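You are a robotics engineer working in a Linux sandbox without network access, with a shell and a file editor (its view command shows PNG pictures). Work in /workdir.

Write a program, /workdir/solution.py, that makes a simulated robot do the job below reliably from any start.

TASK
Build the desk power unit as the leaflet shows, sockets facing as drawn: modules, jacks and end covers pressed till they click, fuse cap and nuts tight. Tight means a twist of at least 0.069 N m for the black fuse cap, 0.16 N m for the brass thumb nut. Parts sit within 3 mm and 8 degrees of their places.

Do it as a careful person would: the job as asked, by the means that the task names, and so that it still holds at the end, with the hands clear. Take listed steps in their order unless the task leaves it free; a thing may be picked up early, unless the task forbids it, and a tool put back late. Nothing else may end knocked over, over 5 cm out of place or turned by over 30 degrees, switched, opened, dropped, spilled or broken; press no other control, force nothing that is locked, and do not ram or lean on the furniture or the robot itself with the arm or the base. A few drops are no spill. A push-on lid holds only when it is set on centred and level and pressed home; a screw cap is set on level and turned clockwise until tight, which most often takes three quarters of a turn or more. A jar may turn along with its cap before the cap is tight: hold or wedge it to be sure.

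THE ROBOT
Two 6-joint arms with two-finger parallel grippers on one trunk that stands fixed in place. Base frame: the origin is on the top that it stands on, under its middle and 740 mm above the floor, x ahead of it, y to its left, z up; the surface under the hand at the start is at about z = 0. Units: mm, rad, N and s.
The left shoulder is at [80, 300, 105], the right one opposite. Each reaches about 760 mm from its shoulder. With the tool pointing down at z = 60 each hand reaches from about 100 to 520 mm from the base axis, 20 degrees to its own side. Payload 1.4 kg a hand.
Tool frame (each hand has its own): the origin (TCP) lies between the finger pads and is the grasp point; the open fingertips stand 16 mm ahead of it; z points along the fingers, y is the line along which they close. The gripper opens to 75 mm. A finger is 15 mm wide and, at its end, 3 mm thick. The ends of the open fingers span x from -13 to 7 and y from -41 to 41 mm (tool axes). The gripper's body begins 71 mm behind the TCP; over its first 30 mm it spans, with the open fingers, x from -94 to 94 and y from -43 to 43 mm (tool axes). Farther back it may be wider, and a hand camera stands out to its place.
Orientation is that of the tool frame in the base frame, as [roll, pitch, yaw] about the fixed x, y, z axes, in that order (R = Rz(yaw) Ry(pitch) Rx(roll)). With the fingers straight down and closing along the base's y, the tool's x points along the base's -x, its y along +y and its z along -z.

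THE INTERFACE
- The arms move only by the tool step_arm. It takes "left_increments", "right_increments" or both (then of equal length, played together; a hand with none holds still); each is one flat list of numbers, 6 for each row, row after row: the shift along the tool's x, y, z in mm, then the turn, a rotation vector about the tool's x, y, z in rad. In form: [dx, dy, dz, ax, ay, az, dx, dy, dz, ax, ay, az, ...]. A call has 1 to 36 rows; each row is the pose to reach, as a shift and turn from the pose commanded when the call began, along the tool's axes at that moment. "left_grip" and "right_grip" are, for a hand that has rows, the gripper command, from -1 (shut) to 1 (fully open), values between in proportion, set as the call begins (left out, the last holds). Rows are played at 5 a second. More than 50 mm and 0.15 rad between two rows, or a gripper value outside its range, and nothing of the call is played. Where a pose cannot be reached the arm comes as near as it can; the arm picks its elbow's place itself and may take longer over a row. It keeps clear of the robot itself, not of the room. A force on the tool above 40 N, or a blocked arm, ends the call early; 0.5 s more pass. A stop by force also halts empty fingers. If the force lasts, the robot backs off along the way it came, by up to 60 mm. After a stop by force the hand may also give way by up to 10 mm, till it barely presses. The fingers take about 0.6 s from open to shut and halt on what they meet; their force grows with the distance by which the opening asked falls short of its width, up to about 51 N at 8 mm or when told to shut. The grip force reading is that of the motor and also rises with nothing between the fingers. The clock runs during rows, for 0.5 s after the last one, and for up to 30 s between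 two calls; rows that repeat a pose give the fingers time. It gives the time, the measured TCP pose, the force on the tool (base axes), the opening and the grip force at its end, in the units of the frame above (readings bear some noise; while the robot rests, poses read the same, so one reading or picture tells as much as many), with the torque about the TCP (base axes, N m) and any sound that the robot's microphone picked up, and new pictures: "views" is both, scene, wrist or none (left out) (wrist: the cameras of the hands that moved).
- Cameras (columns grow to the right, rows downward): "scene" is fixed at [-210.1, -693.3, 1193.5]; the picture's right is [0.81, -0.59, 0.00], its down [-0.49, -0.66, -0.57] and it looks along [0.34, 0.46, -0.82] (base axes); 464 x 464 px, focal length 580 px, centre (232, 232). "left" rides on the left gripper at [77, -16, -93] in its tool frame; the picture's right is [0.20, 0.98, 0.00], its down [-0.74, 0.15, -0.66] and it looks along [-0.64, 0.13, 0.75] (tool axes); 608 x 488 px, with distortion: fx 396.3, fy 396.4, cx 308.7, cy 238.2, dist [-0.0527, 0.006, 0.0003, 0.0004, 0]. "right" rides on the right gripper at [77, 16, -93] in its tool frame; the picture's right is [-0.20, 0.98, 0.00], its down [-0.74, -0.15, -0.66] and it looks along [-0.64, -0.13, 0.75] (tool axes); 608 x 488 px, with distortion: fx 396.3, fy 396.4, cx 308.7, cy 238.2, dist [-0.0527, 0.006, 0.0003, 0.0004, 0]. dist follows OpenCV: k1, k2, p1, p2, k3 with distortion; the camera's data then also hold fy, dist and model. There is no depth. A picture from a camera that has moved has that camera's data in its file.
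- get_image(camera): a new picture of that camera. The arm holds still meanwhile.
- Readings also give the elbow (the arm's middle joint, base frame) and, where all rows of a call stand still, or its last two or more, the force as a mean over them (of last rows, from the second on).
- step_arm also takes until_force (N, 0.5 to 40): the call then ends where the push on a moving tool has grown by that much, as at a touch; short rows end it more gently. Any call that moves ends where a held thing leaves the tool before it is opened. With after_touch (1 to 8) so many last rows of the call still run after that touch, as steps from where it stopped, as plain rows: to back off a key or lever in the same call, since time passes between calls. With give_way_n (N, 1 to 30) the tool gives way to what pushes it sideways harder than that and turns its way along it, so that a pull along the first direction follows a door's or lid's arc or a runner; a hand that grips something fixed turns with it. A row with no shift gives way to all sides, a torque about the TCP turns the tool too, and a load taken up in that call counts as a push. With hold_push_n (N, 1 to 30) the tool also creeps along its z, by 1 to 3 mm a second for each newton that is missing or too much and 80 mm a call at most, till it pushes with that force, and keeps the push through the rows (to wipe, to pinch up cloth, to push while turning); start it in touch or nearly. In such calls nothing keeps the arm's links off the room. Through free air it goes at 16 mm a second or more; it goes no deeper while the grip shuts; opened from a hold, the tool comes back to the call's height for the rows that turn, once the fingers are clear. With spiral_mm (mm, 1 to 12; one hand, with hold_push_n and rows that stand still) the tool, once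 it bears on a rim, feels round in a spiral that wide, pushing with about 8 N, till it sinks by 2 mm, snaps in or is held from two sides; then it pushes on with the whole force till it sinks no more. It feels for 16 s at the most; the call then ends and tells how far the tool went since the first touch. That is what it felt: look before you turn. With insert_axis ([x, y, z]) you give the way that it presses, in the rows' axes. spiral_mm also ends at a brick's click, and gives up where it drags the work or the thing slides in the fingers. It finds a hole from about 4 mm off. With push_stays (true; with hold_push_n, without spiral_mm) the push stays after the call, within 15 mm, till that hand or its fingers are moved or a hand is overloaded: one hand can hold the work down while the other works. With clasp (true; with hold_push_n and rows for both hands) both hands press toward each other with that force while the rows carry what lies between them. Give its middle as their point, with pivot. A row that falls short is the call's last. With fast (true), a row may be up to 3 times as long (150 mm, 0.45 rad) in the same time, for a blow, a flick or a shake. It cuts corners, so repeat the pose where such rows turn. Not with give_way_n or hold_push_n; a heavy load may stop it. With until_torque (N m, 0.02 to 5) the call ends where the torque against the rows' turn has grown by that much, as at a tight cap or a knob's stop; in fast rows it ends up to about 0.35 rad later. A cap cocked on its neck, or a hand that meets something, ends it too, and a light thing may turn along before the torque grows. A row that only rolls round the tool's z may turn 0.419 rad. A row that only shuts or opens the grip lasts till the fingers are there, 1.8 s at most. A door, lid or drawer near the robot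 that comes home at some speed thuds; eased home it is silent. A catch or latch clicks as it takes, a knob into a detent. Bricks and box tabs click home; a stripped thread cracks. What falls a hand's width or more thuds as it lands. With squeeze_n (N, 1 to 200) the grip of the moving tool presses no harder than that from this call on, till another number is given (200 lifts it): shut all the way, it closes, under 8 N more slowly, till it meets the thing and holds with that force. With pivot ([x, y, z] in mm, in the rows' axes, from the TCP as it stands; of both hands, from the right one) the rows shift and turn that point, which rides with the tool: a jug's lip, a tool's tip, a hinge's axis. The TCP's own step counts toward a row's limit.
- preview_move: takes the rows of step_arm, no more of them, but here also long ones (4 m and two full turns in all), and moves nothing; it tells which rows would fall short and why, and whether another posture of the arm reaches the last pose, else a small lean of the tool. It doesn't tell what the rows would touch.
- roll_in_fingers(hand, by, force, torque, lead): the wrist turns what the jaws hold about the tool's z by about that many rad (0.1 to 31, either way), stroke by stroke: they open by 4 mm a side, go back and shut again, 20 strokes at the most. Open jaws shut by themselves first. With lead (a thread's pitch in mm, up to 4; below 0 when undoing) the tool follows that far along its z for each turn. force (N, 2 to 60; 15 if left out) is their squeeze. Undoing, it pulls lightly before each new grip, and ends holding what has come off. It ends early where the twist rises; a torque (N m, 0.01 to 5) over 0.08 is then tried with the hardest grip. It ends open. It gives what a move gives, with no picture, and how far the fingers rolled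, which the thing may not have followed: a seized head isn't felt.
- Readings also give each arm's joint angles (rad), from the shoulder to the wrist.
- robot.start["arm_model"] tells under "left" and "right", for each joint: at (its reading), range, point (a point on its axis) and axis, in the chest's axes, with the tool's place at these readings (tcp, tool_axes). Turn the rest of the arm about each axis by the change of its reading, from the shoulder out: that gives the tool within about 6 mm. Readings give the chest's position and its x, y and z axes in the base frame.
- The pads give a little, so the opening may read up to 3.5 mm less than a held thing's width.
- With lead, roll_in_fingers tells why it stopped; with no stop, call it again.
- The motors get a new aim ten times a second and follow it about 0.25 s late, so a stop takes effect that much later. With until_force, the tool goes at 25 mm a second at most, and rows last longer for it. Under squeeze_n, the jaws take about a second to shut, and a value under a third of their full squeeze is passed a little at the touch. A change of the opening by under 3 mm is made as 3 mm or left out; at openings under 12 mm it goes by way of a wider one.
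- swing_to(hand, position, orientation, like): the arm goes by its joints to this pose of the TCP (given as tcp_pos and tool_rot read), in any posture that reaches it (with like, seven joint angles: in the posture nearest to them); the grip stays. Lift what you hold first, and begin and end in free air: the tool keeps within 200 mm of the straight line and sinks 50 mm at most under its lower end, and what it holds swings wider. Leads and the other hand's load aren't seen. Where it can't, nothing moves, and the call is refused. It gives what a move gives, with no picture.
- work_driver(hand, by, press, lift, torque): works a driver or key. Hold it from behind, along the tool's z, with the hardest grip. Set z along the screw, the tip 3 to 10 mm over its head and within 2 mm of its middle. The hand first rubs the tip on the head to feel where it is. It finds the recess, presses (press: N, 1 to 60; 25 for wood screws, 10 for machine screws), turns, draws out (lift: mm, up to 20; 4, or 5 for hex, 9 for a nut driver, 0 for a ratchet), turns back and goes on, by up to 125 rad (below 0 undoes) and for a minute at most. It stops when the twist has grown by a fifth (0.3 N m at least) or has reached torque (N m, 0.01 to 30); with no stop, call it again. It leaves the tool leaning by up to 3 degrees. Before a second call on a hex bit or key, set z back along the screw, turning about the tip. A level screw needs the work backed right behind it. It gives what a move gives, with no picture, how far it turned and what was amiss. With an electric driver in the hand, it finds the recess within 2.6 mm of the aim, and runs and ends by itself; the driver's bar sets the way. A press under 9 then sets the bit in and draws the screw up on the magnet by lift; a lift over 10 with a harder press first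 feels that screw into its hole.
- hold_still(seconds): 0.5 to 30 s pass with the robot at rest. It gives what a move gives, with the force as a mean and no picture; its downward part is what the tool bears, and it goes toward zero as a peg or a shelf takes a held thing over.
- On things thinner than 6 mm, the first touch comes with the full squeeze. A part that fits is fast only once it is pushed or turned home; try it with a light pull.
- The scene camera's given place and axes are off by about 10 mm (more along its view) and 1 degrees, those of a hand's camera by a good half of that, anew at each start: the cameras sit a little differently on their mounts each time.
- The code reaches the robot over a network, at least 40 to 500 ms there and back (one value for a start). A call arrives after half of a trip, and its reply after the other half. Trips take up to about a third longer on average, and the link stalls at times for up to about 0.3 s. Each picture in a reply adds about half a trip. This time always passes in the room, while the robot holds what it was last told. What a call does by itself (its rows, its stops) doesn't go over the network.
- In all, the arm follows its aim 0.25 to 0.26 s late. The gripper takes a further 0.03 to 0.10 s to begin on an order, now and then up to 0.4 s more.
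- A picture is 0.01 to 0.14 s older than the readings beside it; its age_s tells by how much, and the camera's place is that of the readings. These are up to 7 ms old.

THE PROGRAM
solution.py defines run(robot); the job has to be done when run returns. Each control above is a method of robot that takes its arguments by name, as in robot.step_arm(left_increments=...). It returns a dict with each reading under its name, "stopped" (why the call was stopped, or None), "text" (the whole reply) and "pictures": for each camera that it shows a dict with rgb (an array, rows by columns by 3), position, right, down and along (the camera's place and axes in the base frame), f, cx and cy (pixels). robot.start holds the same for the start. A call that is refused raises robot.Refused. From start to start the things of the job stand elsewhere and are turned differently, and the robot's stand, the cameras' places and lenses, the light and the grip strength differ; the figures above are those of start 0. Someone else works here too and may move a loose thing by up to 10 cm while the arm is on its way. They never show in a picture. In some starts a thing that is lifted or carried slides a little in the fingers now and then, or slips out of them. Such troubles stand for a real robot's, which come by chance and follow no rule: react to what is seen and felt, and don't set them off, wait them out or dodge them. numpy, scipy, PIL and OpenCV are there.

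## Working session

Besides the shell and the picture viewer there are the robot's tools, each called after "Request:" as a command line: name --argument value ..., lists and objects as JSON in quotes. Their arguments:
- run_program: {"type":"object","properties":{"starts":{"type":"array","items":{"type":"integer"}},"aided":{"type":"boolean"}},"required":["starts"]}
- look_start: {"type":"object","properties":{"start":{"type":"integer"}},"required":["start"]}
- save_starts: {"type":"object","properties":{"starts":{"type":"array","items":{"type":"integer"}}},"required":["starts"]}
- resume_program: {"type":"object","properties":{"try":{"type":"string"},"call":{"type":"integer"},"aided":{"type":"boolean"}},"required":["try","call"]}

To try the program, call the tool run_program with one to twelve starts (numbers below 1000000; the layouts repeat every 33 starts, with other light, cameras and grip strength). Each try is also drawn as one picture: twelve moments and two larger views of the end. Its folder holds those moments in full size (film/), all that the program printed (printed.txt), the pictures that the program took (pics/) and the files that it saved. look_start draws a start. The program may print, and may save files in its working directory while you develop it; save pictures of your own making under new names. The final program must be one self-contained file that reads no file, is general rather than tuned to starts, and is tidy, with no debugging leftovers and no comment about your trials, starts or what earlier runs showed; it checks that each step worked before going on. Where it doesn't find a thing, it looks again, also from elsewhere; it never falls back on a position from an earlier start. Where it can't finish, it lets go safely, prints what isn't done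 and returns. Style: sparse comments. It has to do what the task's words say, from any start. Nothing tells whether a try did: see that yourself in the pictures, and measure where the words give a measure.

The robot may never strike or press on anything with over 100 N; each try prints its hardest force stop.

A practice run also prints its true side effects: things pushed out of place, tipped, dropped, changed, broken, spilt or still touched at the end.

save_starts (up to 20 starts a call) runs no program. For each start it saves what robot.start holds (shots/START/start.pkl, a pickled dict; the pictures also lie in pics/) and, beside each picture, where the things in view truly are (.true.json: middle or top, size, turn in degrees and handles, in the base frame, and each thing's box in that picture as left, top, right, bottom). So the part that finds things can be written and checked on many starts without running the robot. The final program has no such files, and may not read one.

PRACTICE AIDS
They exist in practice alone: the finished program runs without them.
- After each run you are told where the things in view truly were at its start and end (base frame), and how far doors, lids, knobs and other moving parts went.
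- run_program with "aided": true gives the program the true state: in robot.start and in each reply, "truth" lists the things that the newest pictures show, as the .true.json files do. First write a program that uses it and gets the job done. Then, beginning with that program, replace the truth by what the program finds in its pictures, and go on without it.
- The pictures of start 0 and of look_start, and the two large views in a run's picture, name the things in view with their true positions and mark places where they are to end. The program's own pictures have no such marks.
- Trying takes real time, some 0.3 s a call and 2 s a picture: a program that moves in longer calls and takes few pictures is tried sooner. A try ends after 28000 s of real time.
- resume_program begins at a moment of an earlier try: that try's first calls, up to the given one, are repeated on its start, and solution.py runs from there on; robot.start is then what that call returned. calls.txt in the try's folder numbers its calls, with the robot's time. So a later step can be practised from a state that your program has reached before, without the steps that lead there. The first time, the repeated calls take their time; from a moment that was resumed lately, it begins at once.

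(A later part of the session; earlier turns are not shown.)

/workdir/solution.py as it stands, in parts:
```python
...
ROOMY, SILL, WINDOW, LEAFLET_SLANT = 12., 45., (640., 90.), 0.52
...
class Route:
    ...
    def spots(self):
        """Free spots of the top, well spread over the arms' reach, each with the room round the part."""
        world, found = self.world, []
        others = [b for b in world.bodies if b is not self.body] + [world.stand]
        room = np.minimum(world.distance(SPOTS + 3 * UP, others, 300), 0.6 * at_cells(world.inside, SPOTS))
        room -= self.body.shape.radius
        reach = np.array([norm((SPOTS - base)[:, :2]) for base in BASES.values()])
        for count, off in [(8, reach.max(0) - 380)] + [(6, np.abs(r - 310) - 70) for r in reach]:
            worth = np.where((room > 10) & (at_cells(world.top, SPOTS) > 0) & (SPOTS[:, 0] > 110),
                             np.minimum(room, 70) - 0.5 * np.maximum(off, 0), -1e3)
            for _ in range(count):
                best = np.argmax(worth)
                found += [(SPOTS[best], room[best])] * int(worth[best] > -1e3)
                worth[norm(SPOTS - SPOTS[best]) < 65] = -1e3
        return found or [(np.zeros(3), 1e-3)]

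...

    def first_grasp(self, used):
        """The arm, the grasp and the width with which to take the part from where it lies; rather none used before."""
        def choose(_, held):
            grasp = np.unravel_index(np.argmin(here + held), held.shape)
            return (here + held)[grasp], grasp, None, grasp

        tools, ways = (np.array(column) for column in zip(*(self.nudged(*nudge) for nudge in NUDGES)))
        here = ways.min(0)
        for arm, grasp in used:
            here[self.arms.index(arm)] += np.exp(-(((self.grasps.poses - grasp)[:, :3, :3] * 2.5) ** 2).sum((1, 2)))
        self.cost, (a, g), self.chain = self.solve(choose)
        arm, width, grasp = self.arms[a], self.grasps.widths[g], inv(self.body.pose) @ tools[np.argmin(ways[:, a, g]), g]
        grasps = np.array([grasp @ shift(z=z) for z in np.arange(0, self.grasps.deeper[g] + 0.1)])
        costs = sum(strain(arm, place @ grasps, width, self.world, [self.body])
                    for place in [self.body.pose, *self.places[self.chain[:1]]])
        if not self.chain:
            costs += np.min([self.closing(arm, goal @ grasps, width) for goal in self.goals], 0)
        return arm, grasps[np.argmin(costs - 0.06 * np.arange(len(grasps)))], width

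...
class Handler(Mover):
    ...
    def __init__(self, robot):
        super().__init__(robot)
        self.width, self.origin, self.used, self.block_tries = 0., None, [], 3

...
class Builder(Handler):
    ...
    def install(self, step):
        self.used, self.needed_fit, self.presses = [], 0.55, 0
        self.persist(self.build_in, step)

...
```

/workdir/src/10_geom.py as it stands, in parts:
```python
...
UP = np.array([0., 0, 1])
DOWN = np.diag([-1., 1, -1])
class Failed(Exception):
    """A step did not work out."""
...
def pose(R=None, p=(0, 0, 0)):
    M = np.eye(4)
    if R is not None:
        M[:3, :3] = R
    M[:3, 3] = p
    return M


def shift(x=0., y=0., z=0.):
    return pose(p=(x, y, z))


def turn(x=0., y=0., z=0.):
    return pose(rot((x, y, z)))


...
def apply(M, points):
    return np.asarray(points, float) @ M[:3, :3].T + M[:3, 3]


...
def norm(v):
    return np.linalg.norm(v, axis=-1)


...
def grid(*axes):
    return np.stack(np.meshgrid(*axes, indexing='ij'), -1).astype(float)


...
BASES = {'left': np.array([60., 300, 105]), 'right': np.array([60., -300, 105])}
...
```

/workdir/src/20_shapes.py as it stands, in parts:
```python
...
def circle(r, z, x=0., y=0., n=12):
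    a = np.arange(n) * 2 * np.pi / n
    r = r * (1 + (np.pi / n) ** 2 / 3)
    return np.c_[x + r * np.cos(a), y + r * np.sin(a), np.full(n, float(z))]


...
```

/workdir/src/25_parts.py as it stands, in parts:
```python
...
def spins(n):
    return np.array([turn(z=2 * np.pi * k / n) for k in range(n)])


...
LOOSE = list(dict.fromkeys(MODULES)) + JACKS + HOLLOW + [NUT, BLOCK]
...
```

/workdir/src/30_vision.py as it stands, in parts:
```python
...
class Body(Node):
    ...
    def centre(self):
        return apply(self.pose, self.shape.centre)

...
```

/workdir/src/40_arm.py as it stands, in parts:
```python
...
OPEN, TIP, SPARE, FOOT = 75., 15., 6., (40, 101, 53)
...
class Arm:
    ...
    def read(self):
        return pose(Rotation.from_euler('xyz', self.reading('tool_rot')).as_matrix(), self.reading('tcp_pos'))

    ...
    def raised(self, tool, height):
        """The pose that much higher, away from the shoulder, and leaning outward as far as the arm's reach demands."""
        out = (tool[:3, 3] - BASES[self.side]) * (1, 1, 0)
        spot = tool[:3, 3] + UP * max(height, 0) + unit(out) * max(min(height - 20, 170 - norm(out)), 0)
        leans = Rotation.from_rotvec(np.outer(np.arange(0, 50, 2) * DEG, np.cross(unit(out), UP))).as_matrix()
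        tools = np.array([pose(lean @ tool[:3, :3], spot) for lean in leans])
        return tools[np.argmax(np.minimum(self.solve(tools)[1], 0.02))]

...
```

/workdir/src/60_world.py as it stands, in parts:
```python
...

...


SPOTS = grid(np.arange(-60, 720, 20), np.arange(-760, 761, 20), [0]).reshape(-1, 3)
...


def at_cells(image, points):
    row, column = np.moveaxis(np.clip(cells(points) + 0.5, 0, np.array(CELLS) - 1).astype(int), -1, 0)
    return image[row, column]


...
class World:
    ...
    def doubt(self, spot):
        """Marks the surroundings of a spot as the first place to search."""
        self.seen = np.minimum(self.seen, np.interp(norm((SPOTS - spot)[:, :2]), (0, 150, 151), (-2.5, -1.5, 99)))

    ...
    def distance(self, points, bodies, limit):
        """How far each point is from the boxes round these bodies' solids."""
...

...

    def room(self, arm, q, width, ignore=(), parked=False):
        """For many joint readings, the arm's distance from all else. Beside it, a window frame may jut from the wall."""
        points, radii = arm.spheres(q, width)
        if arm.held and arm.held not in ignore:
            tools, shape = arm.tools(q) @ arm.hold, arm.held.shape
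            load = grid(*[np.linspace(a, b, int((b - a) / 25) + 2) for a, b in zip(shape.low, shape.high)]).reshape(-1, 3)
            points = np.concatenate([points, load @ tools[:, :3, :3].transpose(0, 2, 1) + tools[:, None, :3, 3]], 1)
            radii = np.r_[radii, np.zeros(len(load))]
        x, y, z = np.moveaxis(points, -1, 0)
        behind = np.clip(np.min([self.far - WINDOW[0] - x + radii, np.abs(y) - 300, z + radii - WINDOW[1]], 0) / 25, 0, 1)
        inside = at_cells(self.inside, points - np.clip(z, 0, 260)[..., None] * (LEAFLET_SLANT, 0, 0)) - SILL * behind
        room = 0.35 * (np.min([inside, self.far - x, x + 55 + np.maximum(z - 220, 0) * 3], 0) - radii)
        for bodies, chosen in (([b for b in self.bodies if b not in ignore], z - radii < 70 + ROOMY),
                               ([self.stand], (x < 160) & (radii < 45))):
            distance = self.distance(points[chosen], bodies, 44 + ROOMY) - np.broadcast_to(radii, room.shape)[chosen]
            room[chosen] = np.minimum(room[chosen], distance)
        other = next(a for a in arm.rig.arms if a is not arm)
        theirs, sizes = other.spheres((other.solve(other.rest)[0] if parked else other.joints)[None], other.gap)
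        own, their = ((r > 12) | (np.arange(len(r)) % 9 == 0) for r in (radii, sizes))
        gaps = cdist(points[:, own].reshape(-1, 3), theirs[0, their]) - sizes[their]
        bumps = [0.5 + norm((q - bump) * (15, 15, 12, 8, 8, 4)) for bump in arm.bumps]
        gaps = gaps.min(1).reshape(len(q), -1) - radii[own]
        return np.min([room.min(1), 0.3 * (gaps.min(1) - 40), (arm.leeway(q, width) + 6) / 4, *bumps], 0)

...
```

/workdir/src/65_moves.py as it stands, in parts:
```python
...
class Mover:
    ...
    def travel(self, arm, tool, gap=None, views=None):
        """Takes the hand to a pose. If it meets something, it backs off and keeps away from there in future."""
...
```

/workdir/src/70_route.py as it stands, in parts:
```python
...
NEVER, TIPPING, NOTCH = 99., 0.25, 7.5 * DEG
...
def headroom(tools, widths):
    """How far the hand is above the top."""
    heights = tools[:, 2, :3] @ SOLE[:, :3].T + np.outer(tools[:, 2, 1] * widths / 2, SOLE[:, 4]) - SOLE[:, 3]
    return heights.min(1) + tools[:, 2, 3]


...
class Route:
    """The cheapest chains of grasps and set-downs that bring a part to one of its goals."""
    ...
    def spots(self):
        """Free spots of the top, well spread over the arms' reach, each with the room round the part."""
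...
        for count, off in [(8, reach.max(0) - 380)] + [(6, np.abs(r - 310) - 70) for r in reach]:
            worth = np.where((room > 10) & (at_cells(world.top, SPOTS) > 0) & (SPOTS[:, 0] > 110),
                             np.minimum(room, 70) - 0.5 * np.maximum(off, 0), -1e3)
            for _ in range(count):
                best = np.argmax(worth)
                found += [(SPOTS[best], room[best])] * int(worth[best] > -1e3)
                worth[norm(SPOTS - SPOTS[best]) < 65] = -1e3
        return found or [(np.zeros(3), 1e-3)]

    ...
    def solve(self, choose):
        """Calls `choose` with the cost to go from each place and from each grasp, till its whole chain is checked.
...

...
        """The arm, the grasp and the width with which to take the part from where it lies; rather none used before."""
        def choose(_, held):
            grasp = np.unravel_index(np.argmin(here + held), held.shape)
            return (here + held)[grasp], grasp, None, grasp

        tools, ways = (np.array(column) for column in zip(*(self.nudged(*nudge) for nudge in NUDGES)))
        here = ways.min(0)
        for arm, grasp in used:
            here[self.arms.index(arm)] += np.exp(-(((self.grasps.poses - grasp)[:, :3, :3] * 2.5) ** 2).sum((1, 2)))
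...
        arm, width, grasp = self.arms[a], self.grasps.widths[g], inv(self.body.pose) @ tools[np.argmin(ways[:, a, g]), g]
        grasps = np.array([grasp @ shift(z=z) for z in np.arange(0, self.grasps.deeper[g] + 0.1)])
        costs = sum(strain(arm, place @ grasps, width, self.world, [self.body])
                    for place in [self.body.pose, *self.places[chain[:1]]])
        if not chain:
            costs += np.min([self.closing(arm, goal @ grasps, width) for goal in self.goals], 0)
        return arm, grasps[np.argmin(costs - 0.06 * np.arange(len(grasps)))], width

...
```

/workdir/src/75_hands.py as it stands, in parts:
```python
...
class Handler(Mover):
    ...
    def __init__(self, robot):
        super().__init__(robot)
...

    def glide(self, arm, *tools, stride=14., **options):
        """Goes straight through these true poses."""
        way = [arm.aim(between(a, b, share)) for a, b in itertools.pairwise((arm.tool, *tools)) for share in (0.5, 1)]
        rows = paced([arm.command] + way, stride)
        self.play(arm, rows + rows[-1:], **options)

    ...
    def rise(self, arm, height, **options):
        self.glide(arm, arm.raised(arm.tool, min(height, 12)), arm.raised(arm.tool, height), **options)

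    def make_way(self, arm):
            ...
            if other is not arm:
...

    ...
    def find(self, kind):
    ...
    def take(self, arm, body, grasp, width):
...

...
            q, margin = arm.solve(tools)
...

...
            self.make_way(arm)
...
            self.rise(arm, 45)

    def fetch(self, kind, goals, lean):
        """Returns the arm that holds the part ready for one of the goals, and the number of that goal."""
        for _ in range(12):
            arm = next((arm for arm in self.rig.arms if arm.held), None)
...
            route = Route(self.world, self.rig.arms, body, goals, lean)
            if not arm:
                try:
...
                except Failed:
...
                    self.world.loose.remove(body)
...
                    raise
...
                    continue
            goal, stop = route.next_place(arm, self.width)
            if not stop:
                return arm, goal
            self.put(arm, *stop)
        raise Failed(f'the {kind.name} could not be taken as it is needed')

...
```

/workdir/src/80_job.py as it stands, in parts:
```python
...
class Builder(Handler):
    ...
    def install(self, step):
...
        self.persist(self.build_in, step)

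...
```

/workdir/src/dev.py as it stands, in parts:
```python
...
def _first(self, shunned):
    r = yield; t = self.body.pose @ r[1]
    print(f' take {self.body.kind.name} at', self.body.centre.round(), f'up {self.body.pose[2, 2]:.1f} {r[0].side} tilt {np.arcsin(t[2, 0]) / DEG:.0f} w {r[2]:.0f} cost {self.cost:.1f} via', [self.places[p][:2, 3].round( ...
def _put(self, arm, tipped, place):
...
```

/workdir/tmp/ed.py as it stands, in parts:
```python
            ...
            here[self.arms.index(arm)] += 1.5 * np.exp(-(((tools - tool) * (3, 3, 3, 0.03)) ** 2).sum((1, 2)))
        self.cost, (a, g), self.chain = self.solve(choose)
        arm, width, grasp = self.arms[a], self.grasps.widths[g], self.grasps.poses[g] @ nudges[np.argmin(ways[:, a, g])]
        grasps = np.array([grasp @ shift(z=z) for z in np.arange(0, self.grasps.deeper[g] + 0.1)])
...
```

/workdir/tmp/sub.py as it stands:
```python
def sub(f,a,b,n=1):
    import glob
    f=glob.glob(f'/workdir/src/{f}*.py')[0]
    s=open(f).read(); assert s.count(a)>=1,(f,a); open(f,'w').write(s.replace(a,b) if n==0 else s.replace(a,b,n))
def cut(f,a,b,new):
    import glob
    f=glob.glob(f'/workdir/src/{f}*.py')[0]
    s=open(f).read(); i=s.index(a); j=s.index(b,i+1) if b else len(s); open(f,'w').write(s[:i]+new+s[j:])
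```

View /workdir/tmp/m.png

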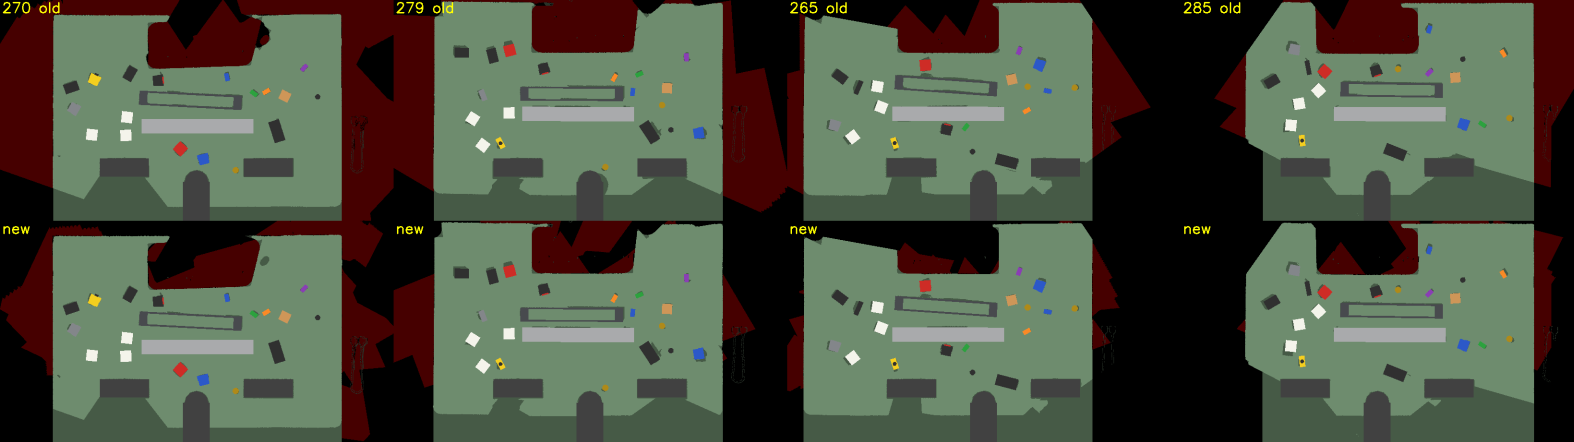

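```bash
cd /workdir/tmp && cat > e2.py <<'E'
from sub import *
sub('60',"""    def room(self, arm""",'''    def openness(self, spots, body):
        """How much room a part would have round it at each of these spots."""
        others = [b for b in self.bodies if b is not body] + [self.stand]
        return np.minimum(self.distance(spots + 3 * UP, others, 300), 0.6 * at_cells(self.inside, spots)) - body.shape.radius

    def room(self, arm''')
cut('70',"        world, found = self.world, []","        reach = np.array(","        world, found, room = self.world, [], self.world.openness(SPOTS, self.body)\n")
sub('70',"        reach = np.array([norm((SPOTS - base)[:, :2]) for base in BASES.values()])\n","        reach = from_shoulders(SPOTS)\n")
cut('60',"SPOTS = grid(","def at_cells",'''

def from_shoulders(spots):
    return np.array([norm((spots - base)[:, :2]) for base in BASES.values()])


SPOTS = grid(np.arange(-60, 720, 20), np.arange(-760, 761, 20), [0]).reshape(-1, 3)
SPOTS = SPOTS[from_shoulders(SPOTS).min(0) < 650]


''')
sub('70','''    def first_grasp(self, used):
        """The arm, the grasp and the width with which to take the part from where it lies; rather none used before."""''','''    def first_grasp(self, used, most):
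        """The arm, the grasp and the width with which to take the part from where it lies; rather none used before."""''')
sub('70',"""        self.cost, (a, g), self.chain = self.solve(choose)
""","""        cost, (a, g), chain = self.solve(choose)
        if cost > most:
            raise Failed(f'the {self.body.kind.name} lies too awkwardly to be taken')
""")
sub('70',"self.chain","chain",0)
cut('75',"    def fetch(self","            goal, stop = route",'''    def drag(self, body):
        """Draws a part towards the open with the shut fingertips on its top."""
        def ease(arm, tools):
            q, margin = arm.solve(tools)
            return np.min([world.room(arm, q, 0, [body], parked=True), 100 * margin, headroom(tools, 0)], 0).clip(max=ROOMY)

        world, moves = self.world, circle(60, 0, n=16)
        spots = body.centre * (1, 1, 0) + moves
        gains = np.min([world.openness(spots, body), spots[:, 0] - 70, 500 - from_shoulders(spots).min(0)], 0)
        move, top = shift(*moves[np.argmax(gains)]), apply(body.pose, body.shape.points)[:, 2].max()
        tools = np.array([pose(DOWN, np.r_[body.centre[:2], top]) @ spin @ turn(*tilt) @ shift(-1, 0, -TIP) for spin in spins(24)
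                          for tilt in grid((0, -0.35, 0.35), np.arange(-4, 4) * 0.2).reshape(-1, 2)])
        eases = np.array([np.minimum(ease(arm, tools), ease(arm, move @ tools)) for arm in self.rig.arms])
        side, best = np.unravel_index(np.argmax(eases - 4 * tools[:, 2, 2]), eases.shape)
        if eases[side, best] > 1:
            arm, tool = self.rig.arms[side], shift(z=-4) @ tools[best]
            self.make_way(arm)
            self.travel(arm, arm.raised(tool, 30), 0)
            self.glide(arm, tool, move @ tool, stride=5)
            self.rise(arm, 45)

    def fetch(self, kind, goals, lean):
        """Returns the arm that holds the part ready for one of the goals, and the number of that goal."""
        for _ in range(12):
            arm = next((arm for arm in self.rig.arms if arm.held), None)
            body = arm.held if arm else self.find(kind)
            route = Route(self.world, self.rig.arms, body, goals, lean)
            if not arm:
                try:
                    arm, grasp, width = route.first_grasp(self.used, self.most_strain)
                except Failed:
                    self.most_strain *= 1.5
                    if body.score > 0.75 and kind in LOOSE:
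                        self.drag(body)
                    self.world.loose.remove(body)
                    self.world.doubt(body.centre)
                    raise
                if not self.take(arm, body, grasp, width):
                    continue
''')
sub('75',"self.width, self.origin, self.used, self.block_tries = 0., None, [], 3","self.width, self.origin, self.used, self.most_strain, self.block_tries = 0., None, [], NEVER, 3")
sub('80',"self.used, self.needed_fit, self.presses = [], 0.55, 0","self.used, self.most_strain, self.needed_fit, self.presses = [], 18., 0.55, 0")
E
python3 e2.py; sed -n 133,140p ../src/dev.py; sed -n 161,176p ../src/dev.py; cat ../src/x8.py; sed -n 82,98p ../src/dev.py; cat resume.txt; grep -n "def grid" -A3 ../src/*.py
```

```text
def _inspect(self, body, view):
    p = body.pose; r = yield
    print(f'  {_n(view.arm)} inspect {body.kind.name}', r, tw(inv(p) @ body.pose), self.world.loose[-1].kind.name, round(self.world.loose[-1].score, 2))
def _first(self, shunned):
    r = yield; t = self.body.pose @ r[1]
    print(f' take {self.body.kind.name} at', self.body.centre.round(), f'up {self.body.pose[2, 2]:.1f} {r[0].side} tilt {np.arcsin(t[2, 0]) / DEG:.0f} w {r[2]:.0f} cost {self.cost:.1f} via', [self.places[p][:2, 3].round().tolist() for p in self.chain])
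def _put(self, arm, tipped, place):
    print(' put', place[:3, 3].round(), f'up {place[2, 2]:.1f} tipped {apart(tipped, place, 573) / 10:.0f} tilt {np.arcsin((tipped @ inv(arm.hold))[2, 0]) / DEG:.0f}'); yield
def go(b, last=20):
    """the job from where the state stands"""
    try:
        for i in range(max(len(b.world.built) - 1, 0), last):
            print(f'#### STEP {i} {STEPS[i].kind.name}')
            b.install(STEPS[i]); checkpoint(b, f'step {i}')
            if os.path.exists('/workdir/tmp/stop'): break
    except Failed as e:
        print('GIVING UP', e)
    finally:
        b.withdraw()
        print('END built', len(b.world.built) - 1, f't={b.rig.reply["time_s"]}')
if not os.environ.get('QUIET'):
    for _c, _nn, _f in ((Handler, 'look', _look), (Handler, 'see_load', _load), (Handler, 'glide', _glide), (Mover, 'wait', _wait), (Handler, 'inspect', _inspect),
                    (Route, 'first_grasp', _first), (Builder, 'sight', _sight), (Builder, 'twist', _twist), (World, 'revise', _revise), (Mover, 'travel', _travel), (Handler, 'put', _put), (Builder, 'height', _height)): _wrap(_c, _nn, _f)
    del _c


def run(robot):
    with Log():
        go(resume(robot), int(open('/workdir/tmp/last.txt').read()))
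def checkpoint(b, tag=''):
    if isinstance(b.rig.robot, Tap):
        save_state(b, f'ck_{b.rig.robot.n}.pkl')
    print(f'== checkpoint {b.rig.robot.n} {tag} t={b.rig.reply["time_s"]} cpu={time.process_time():.0f} mem={resource.getrusage(0).ru_maxrss // 1024}')
def resume(robot):
    """the state saved at the moment that robot.start shows"""
    best = None
    for f in sorted(glob.glob(open('/workdir/tmp/resume.txt').read().strip())):
        b = load_state(f); r = b.rig.reply
        d = sum(np.abs(np.array(r[k]) - robot.start[k]).sum() for k in ('left_tcp_pos', 'right_tcp_pos', 'time_s'))
        if best is None or d < best[0]: best = d, f, b
    d, f, b = best
    print('resume', f, round(d, 1))
    b.rig.robot = Tap(robot, int(f.split('_')[-1][:-4])); b.rig.reply = robot.start
    for a in b.rig.arms:
        if not hasattr(a, 'command'): a.command = a.read
    return b
/workdir/tmp/ck/ck_*.pkl
../src/10_geom.py:108:def grid(*axes):
../src/10_geom.py-109-    return np.stack(np.meshgrid(*axes, indexing='ij'), -1).astype(float)
../src/10_geom.py-110-
../src/10_geom.py-111-
```

```bash
cd /workdir && python3 - <<'E'
f='src/dev.py'; s=open(f).read()
s=s.replace("def _first(self, shunned):","def _solve(self, choose):\n    self.cost, _, self.chain = yield\ndef _drag(self, body):\n    print(' DRAG', body.kind.name, body.centre.round()); yield\ndef _first(self, *a):")
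s=s.replace("(Route, 'first_grasp', _first),","(Route, 'first_grasp', _first), (Route, 'solve', _solve), (Handler, 'drag', _drag),")
open(f,'w').write(s)
E
echo '/workdir/tmp/sl/030_start279_228.pkl' > tmp/resume.txt; grep -n "STEP" runs/030_start279/trace.txt | tail -1; ./mk x8
```

```text
389:#### STEP 8 number module
```

Request:
resume_program --try "030_start279" --call 228

```text
start 279: the program ran to its end; ended at 751 s after 46 calls; force stops 0; side effects: none; picture: runs/031_start279/film.png
truly, at the start (base frame, mm): cartridge fuse middle [394.0, -322.0, 21.0], turned -93.0 degrees; fascia frame middle [369.0, 75.0, 9.0], turned -90.0 degrees; black switch module middle [472.0, 192.0, 11.0], turned 15.0 degrees; yellow fuse module middle [162.0, 370.0, 23.0], turned -60.0 degrees; white socket module middle [153.0, 443.0, 20.0], turned -127.0 degrees; white socket module middle [288.0, 336.0, 20.0], turned -87.0 degrees; white socket module middle [262.0, 486.0, 20.0], turned -122.0 degrees; red socket module middle [547.0, 335.0, 20.0], turned 105.0 degrees; grey charger module middle [361.0, 445.0, 20.0], turned -68.0 degrees; black data module middle [210.0, -250.0, 20.0], turned 33.0 degrees; blue number module middle [208.0, -453.0, 11.0], turned 99.0 degrees; blue data jack middle [377.0, -178.0, 7.0], turned 174.0 degrees; green data jack middle [452.0, -206.0, 7.0], turned 113.0 degrees; orange data jack middle [437.0, -102.0, 7.0], turned -29.0 degrees; purple data jack middle [523.0, -402.0, 7.0], turned -179.0 degrees; black fuse cap middle [221.0, -338.0, 10.0], turned 138.0 degrees
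truly, at the end (base frame, mm): cartridge fuse middle [394.0, -322.0, 21.0], turned -93.0 degrees; fascia frame middle [369.0, 75.0, 9.0], turned -90.0 degrees; black switch module middle [284.0, 217.0, 28.0], turned 89.0 degrees; yellow fuse module middle [284.0, 194.0, 29.0], turned -90.0 degrees; white socket module middle [284.0, 71.0, 26.0], turned -90.0 degrees; white socket module middle [284.0, 161.0, 26.0], turned -91.0 degrees; white socket module middle [284.0, 116.0, 26.0], turned -90.0 degrees; red socket module middle [284.0, 26.0, 26.0], turned -90.0 degrees; grey charger module middle [284.0, -8.0, 26.0], turned 90.0 degrees; black data module middle [284.0, -65.0, 26.0], turned -90.0 degrees; blue number module middle [284.0, -121.0, 26.0], turned 91.0 degrees; blue data jack middle [377.0, -178.0, 7.0], turned 174.0 degrees; green data jack middle [452.0, -206.0, 7.0], turned 113.0 degrees; orange data jack middle [437.0, -102.0, 7.0], turned -29.0 degrees; purple data jack middle [523.0, -402.0, 7.0], turned -179.0 degrees; black fuse cap middle [221.0, -338.0, 10.0], turned 138.0 degrees
```

```bash
cd /workdir && head -30 runs/031_start279/trace.txt | cut -c1-170; grep -n "again\|DRAG\|take\|put" runs/031_start279/trace.txt | cut -c1-170; cat tmp/t.sh
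```

```text
resume /workdir/tmp/sl/030_start279_228.pkl 0.7
#### STEP 8 number module
 DRAG number module [30. 85. 20.]
  229 travel r [ 261. -300.  121.] miss [ 0.6 -0.4  0.8]
  230 travel l [38. 91. 78.] miss [ 0.9  0.9 -0.9]
  231 glide [97.4 88.7 48.5] miss [-0.2 -1.3  0.1] [-0.   0.1  0.2] F [-1.6, 0.4, -0.8]
  232 glide [97.1 88.4 92.5] miss [-0.3 -0.3 -1.1] [ 0.  -0.1 -0.2] F [0.0, -0.7, -0.5]
trying again: the number module lies too awkwardly to be taken
  234 glide [ 96.9  87.8 102.7] miss [-0.2 -0.5 -1. ] [-0.1 -0.1 -0.1] F [-1.0, 0.3, -0.9]
  235 travel l [ 28. 138. 153.] miss [-0.1 -0.3  0.6]
  235 REVISE +number module[61. 61. 11.]
 take number module at [61. 61. 11.] up 0.1 right tilt 27 w 45 cost 5.6 via [[190.0, -197.0], [160.0, -20.0]]
  236 travel l [260. 301. 121.] miss [-0.5  0.6  0.7]
  237 travel r [73. 58. 69.] miss [0.4 0.1 0.3]
  237 look r slack [-0.4  0.6  1.6 -0.  -0.2  0.3] unit 0.00 [283.7  50.2 -90.4]
  237 inspect number module True [-0.    0.01 -0.    0.01  0.   -0.  ] number module 1.32
  238 glide [71.8 56.2 27.6] miss [-0.2 -0.8  1.1] [ 0.1 -0.3 -0.4] F [-0.4, -0.3, 0.9]
  239 glide [72.1 57.1 26.5] miss [ 0.1  0.2 -0.1] [-0.2  0.2  0.1] F [-0.6, -1.6, 0.6]
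  240 wait (5, 0) {'squeeze_n': 45} moved [-0.  -0.1  0.1] gap 39.5 50.1 F [-0.4, 0.5, 0.8]
  241 glide [72.7 57.3 70.7] miss [ 0.6  0.3 -0.8] [-0.1  0.   0.1] F [-0.5, 0.6, -1.8]
  241 load gap -5.3 sup 0.88 moved [-0.01 -0.23 -0.07 -0.    0.12  0.03]
 put [ 190. -197.    9.] up 0.1 tipped 0 tilt 27
  242 travel r [ 189. -188.   67.] miss [1.  0.4 0. ]
  242 load gap -5.3 sup 0.82 moved [ 0.01 -0.08  0.01 -0.16 -0.06 -0.07]
  242 look r slack [ 0.4 -0.1 -0.1 -0.3 -0.2 -0.1] unit 0.75 [283.7  50.2 -90.4]
  243 glide [ 186.4 -189.    27.8] miss [0.3 0.8 1. ] [-0.   0.2  0. ] F [-0.5, 0.0, 1.2]
  245 glide [ 188.3 -188.1   71.4] miss [ 0.6 -0.3 -0.7] [ 0.   0.1 -0.1] F [-0.5, -0.8, -1.4]
 take number module at [ 180. -179.   11.] up 0.1 right tilt 33 w 45 cost 1.8 via [[160.0, 80.0]]
  246 travel r [ 171. -165.   63.] miss [-0.1 -0.8  0.3]
  246 look r slack [-0.4  0.4 -0.5 -0.5 -0.3 -0.2] unit 0.74 [283.6  50.2 -90.4]
3: DRAG number module [30. 85. 20.]
8:trying again: the number module lies too awkwardly to be taken
12: take number module at [61. 61. 11.] up 0.1 right tilt 27 w 45 cost 5.6 via [[190.0, -197.0], [160.0, -20.0]]
22: put [ 190. -197.    9.] up 0.1 tipped 0 tilt 27
28: take number module at [ 180. -179.   11.] up 0.1 right tilt 33 w 45 cost 1.8 via [[160.0, 80.0]]
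36: put [160.  80.   0.] up 1.0 tipped 0 tilt -53
42: take number module at [161.  79.  20.] up 1.0 right tilt 0 w 45 cost 0.2 via []
#!/bin/bash
# short account of runs
for d in /workdir/runs/$1; do echo "=== $(basename $d)"; grep -E "^short|trying|GIVING|^END|Error|REFUSED|REVISE|elsewhere|leant|heard: [^s]|^#### " $d/trace.txt | cut -c1-${2:-150} | awk '/^#### /{h=$0;next}{if(h){print h;h=""};print}' | uniq -c | sed 's/^ *1 //'; done
```

```bash
cd /workdir && ./mk x7 && tar czf bak/src_032.tgz src tmp/*.py && df -h . | tail -1
```

```text
/dev/vda        252G   12G   70G  14% /
```

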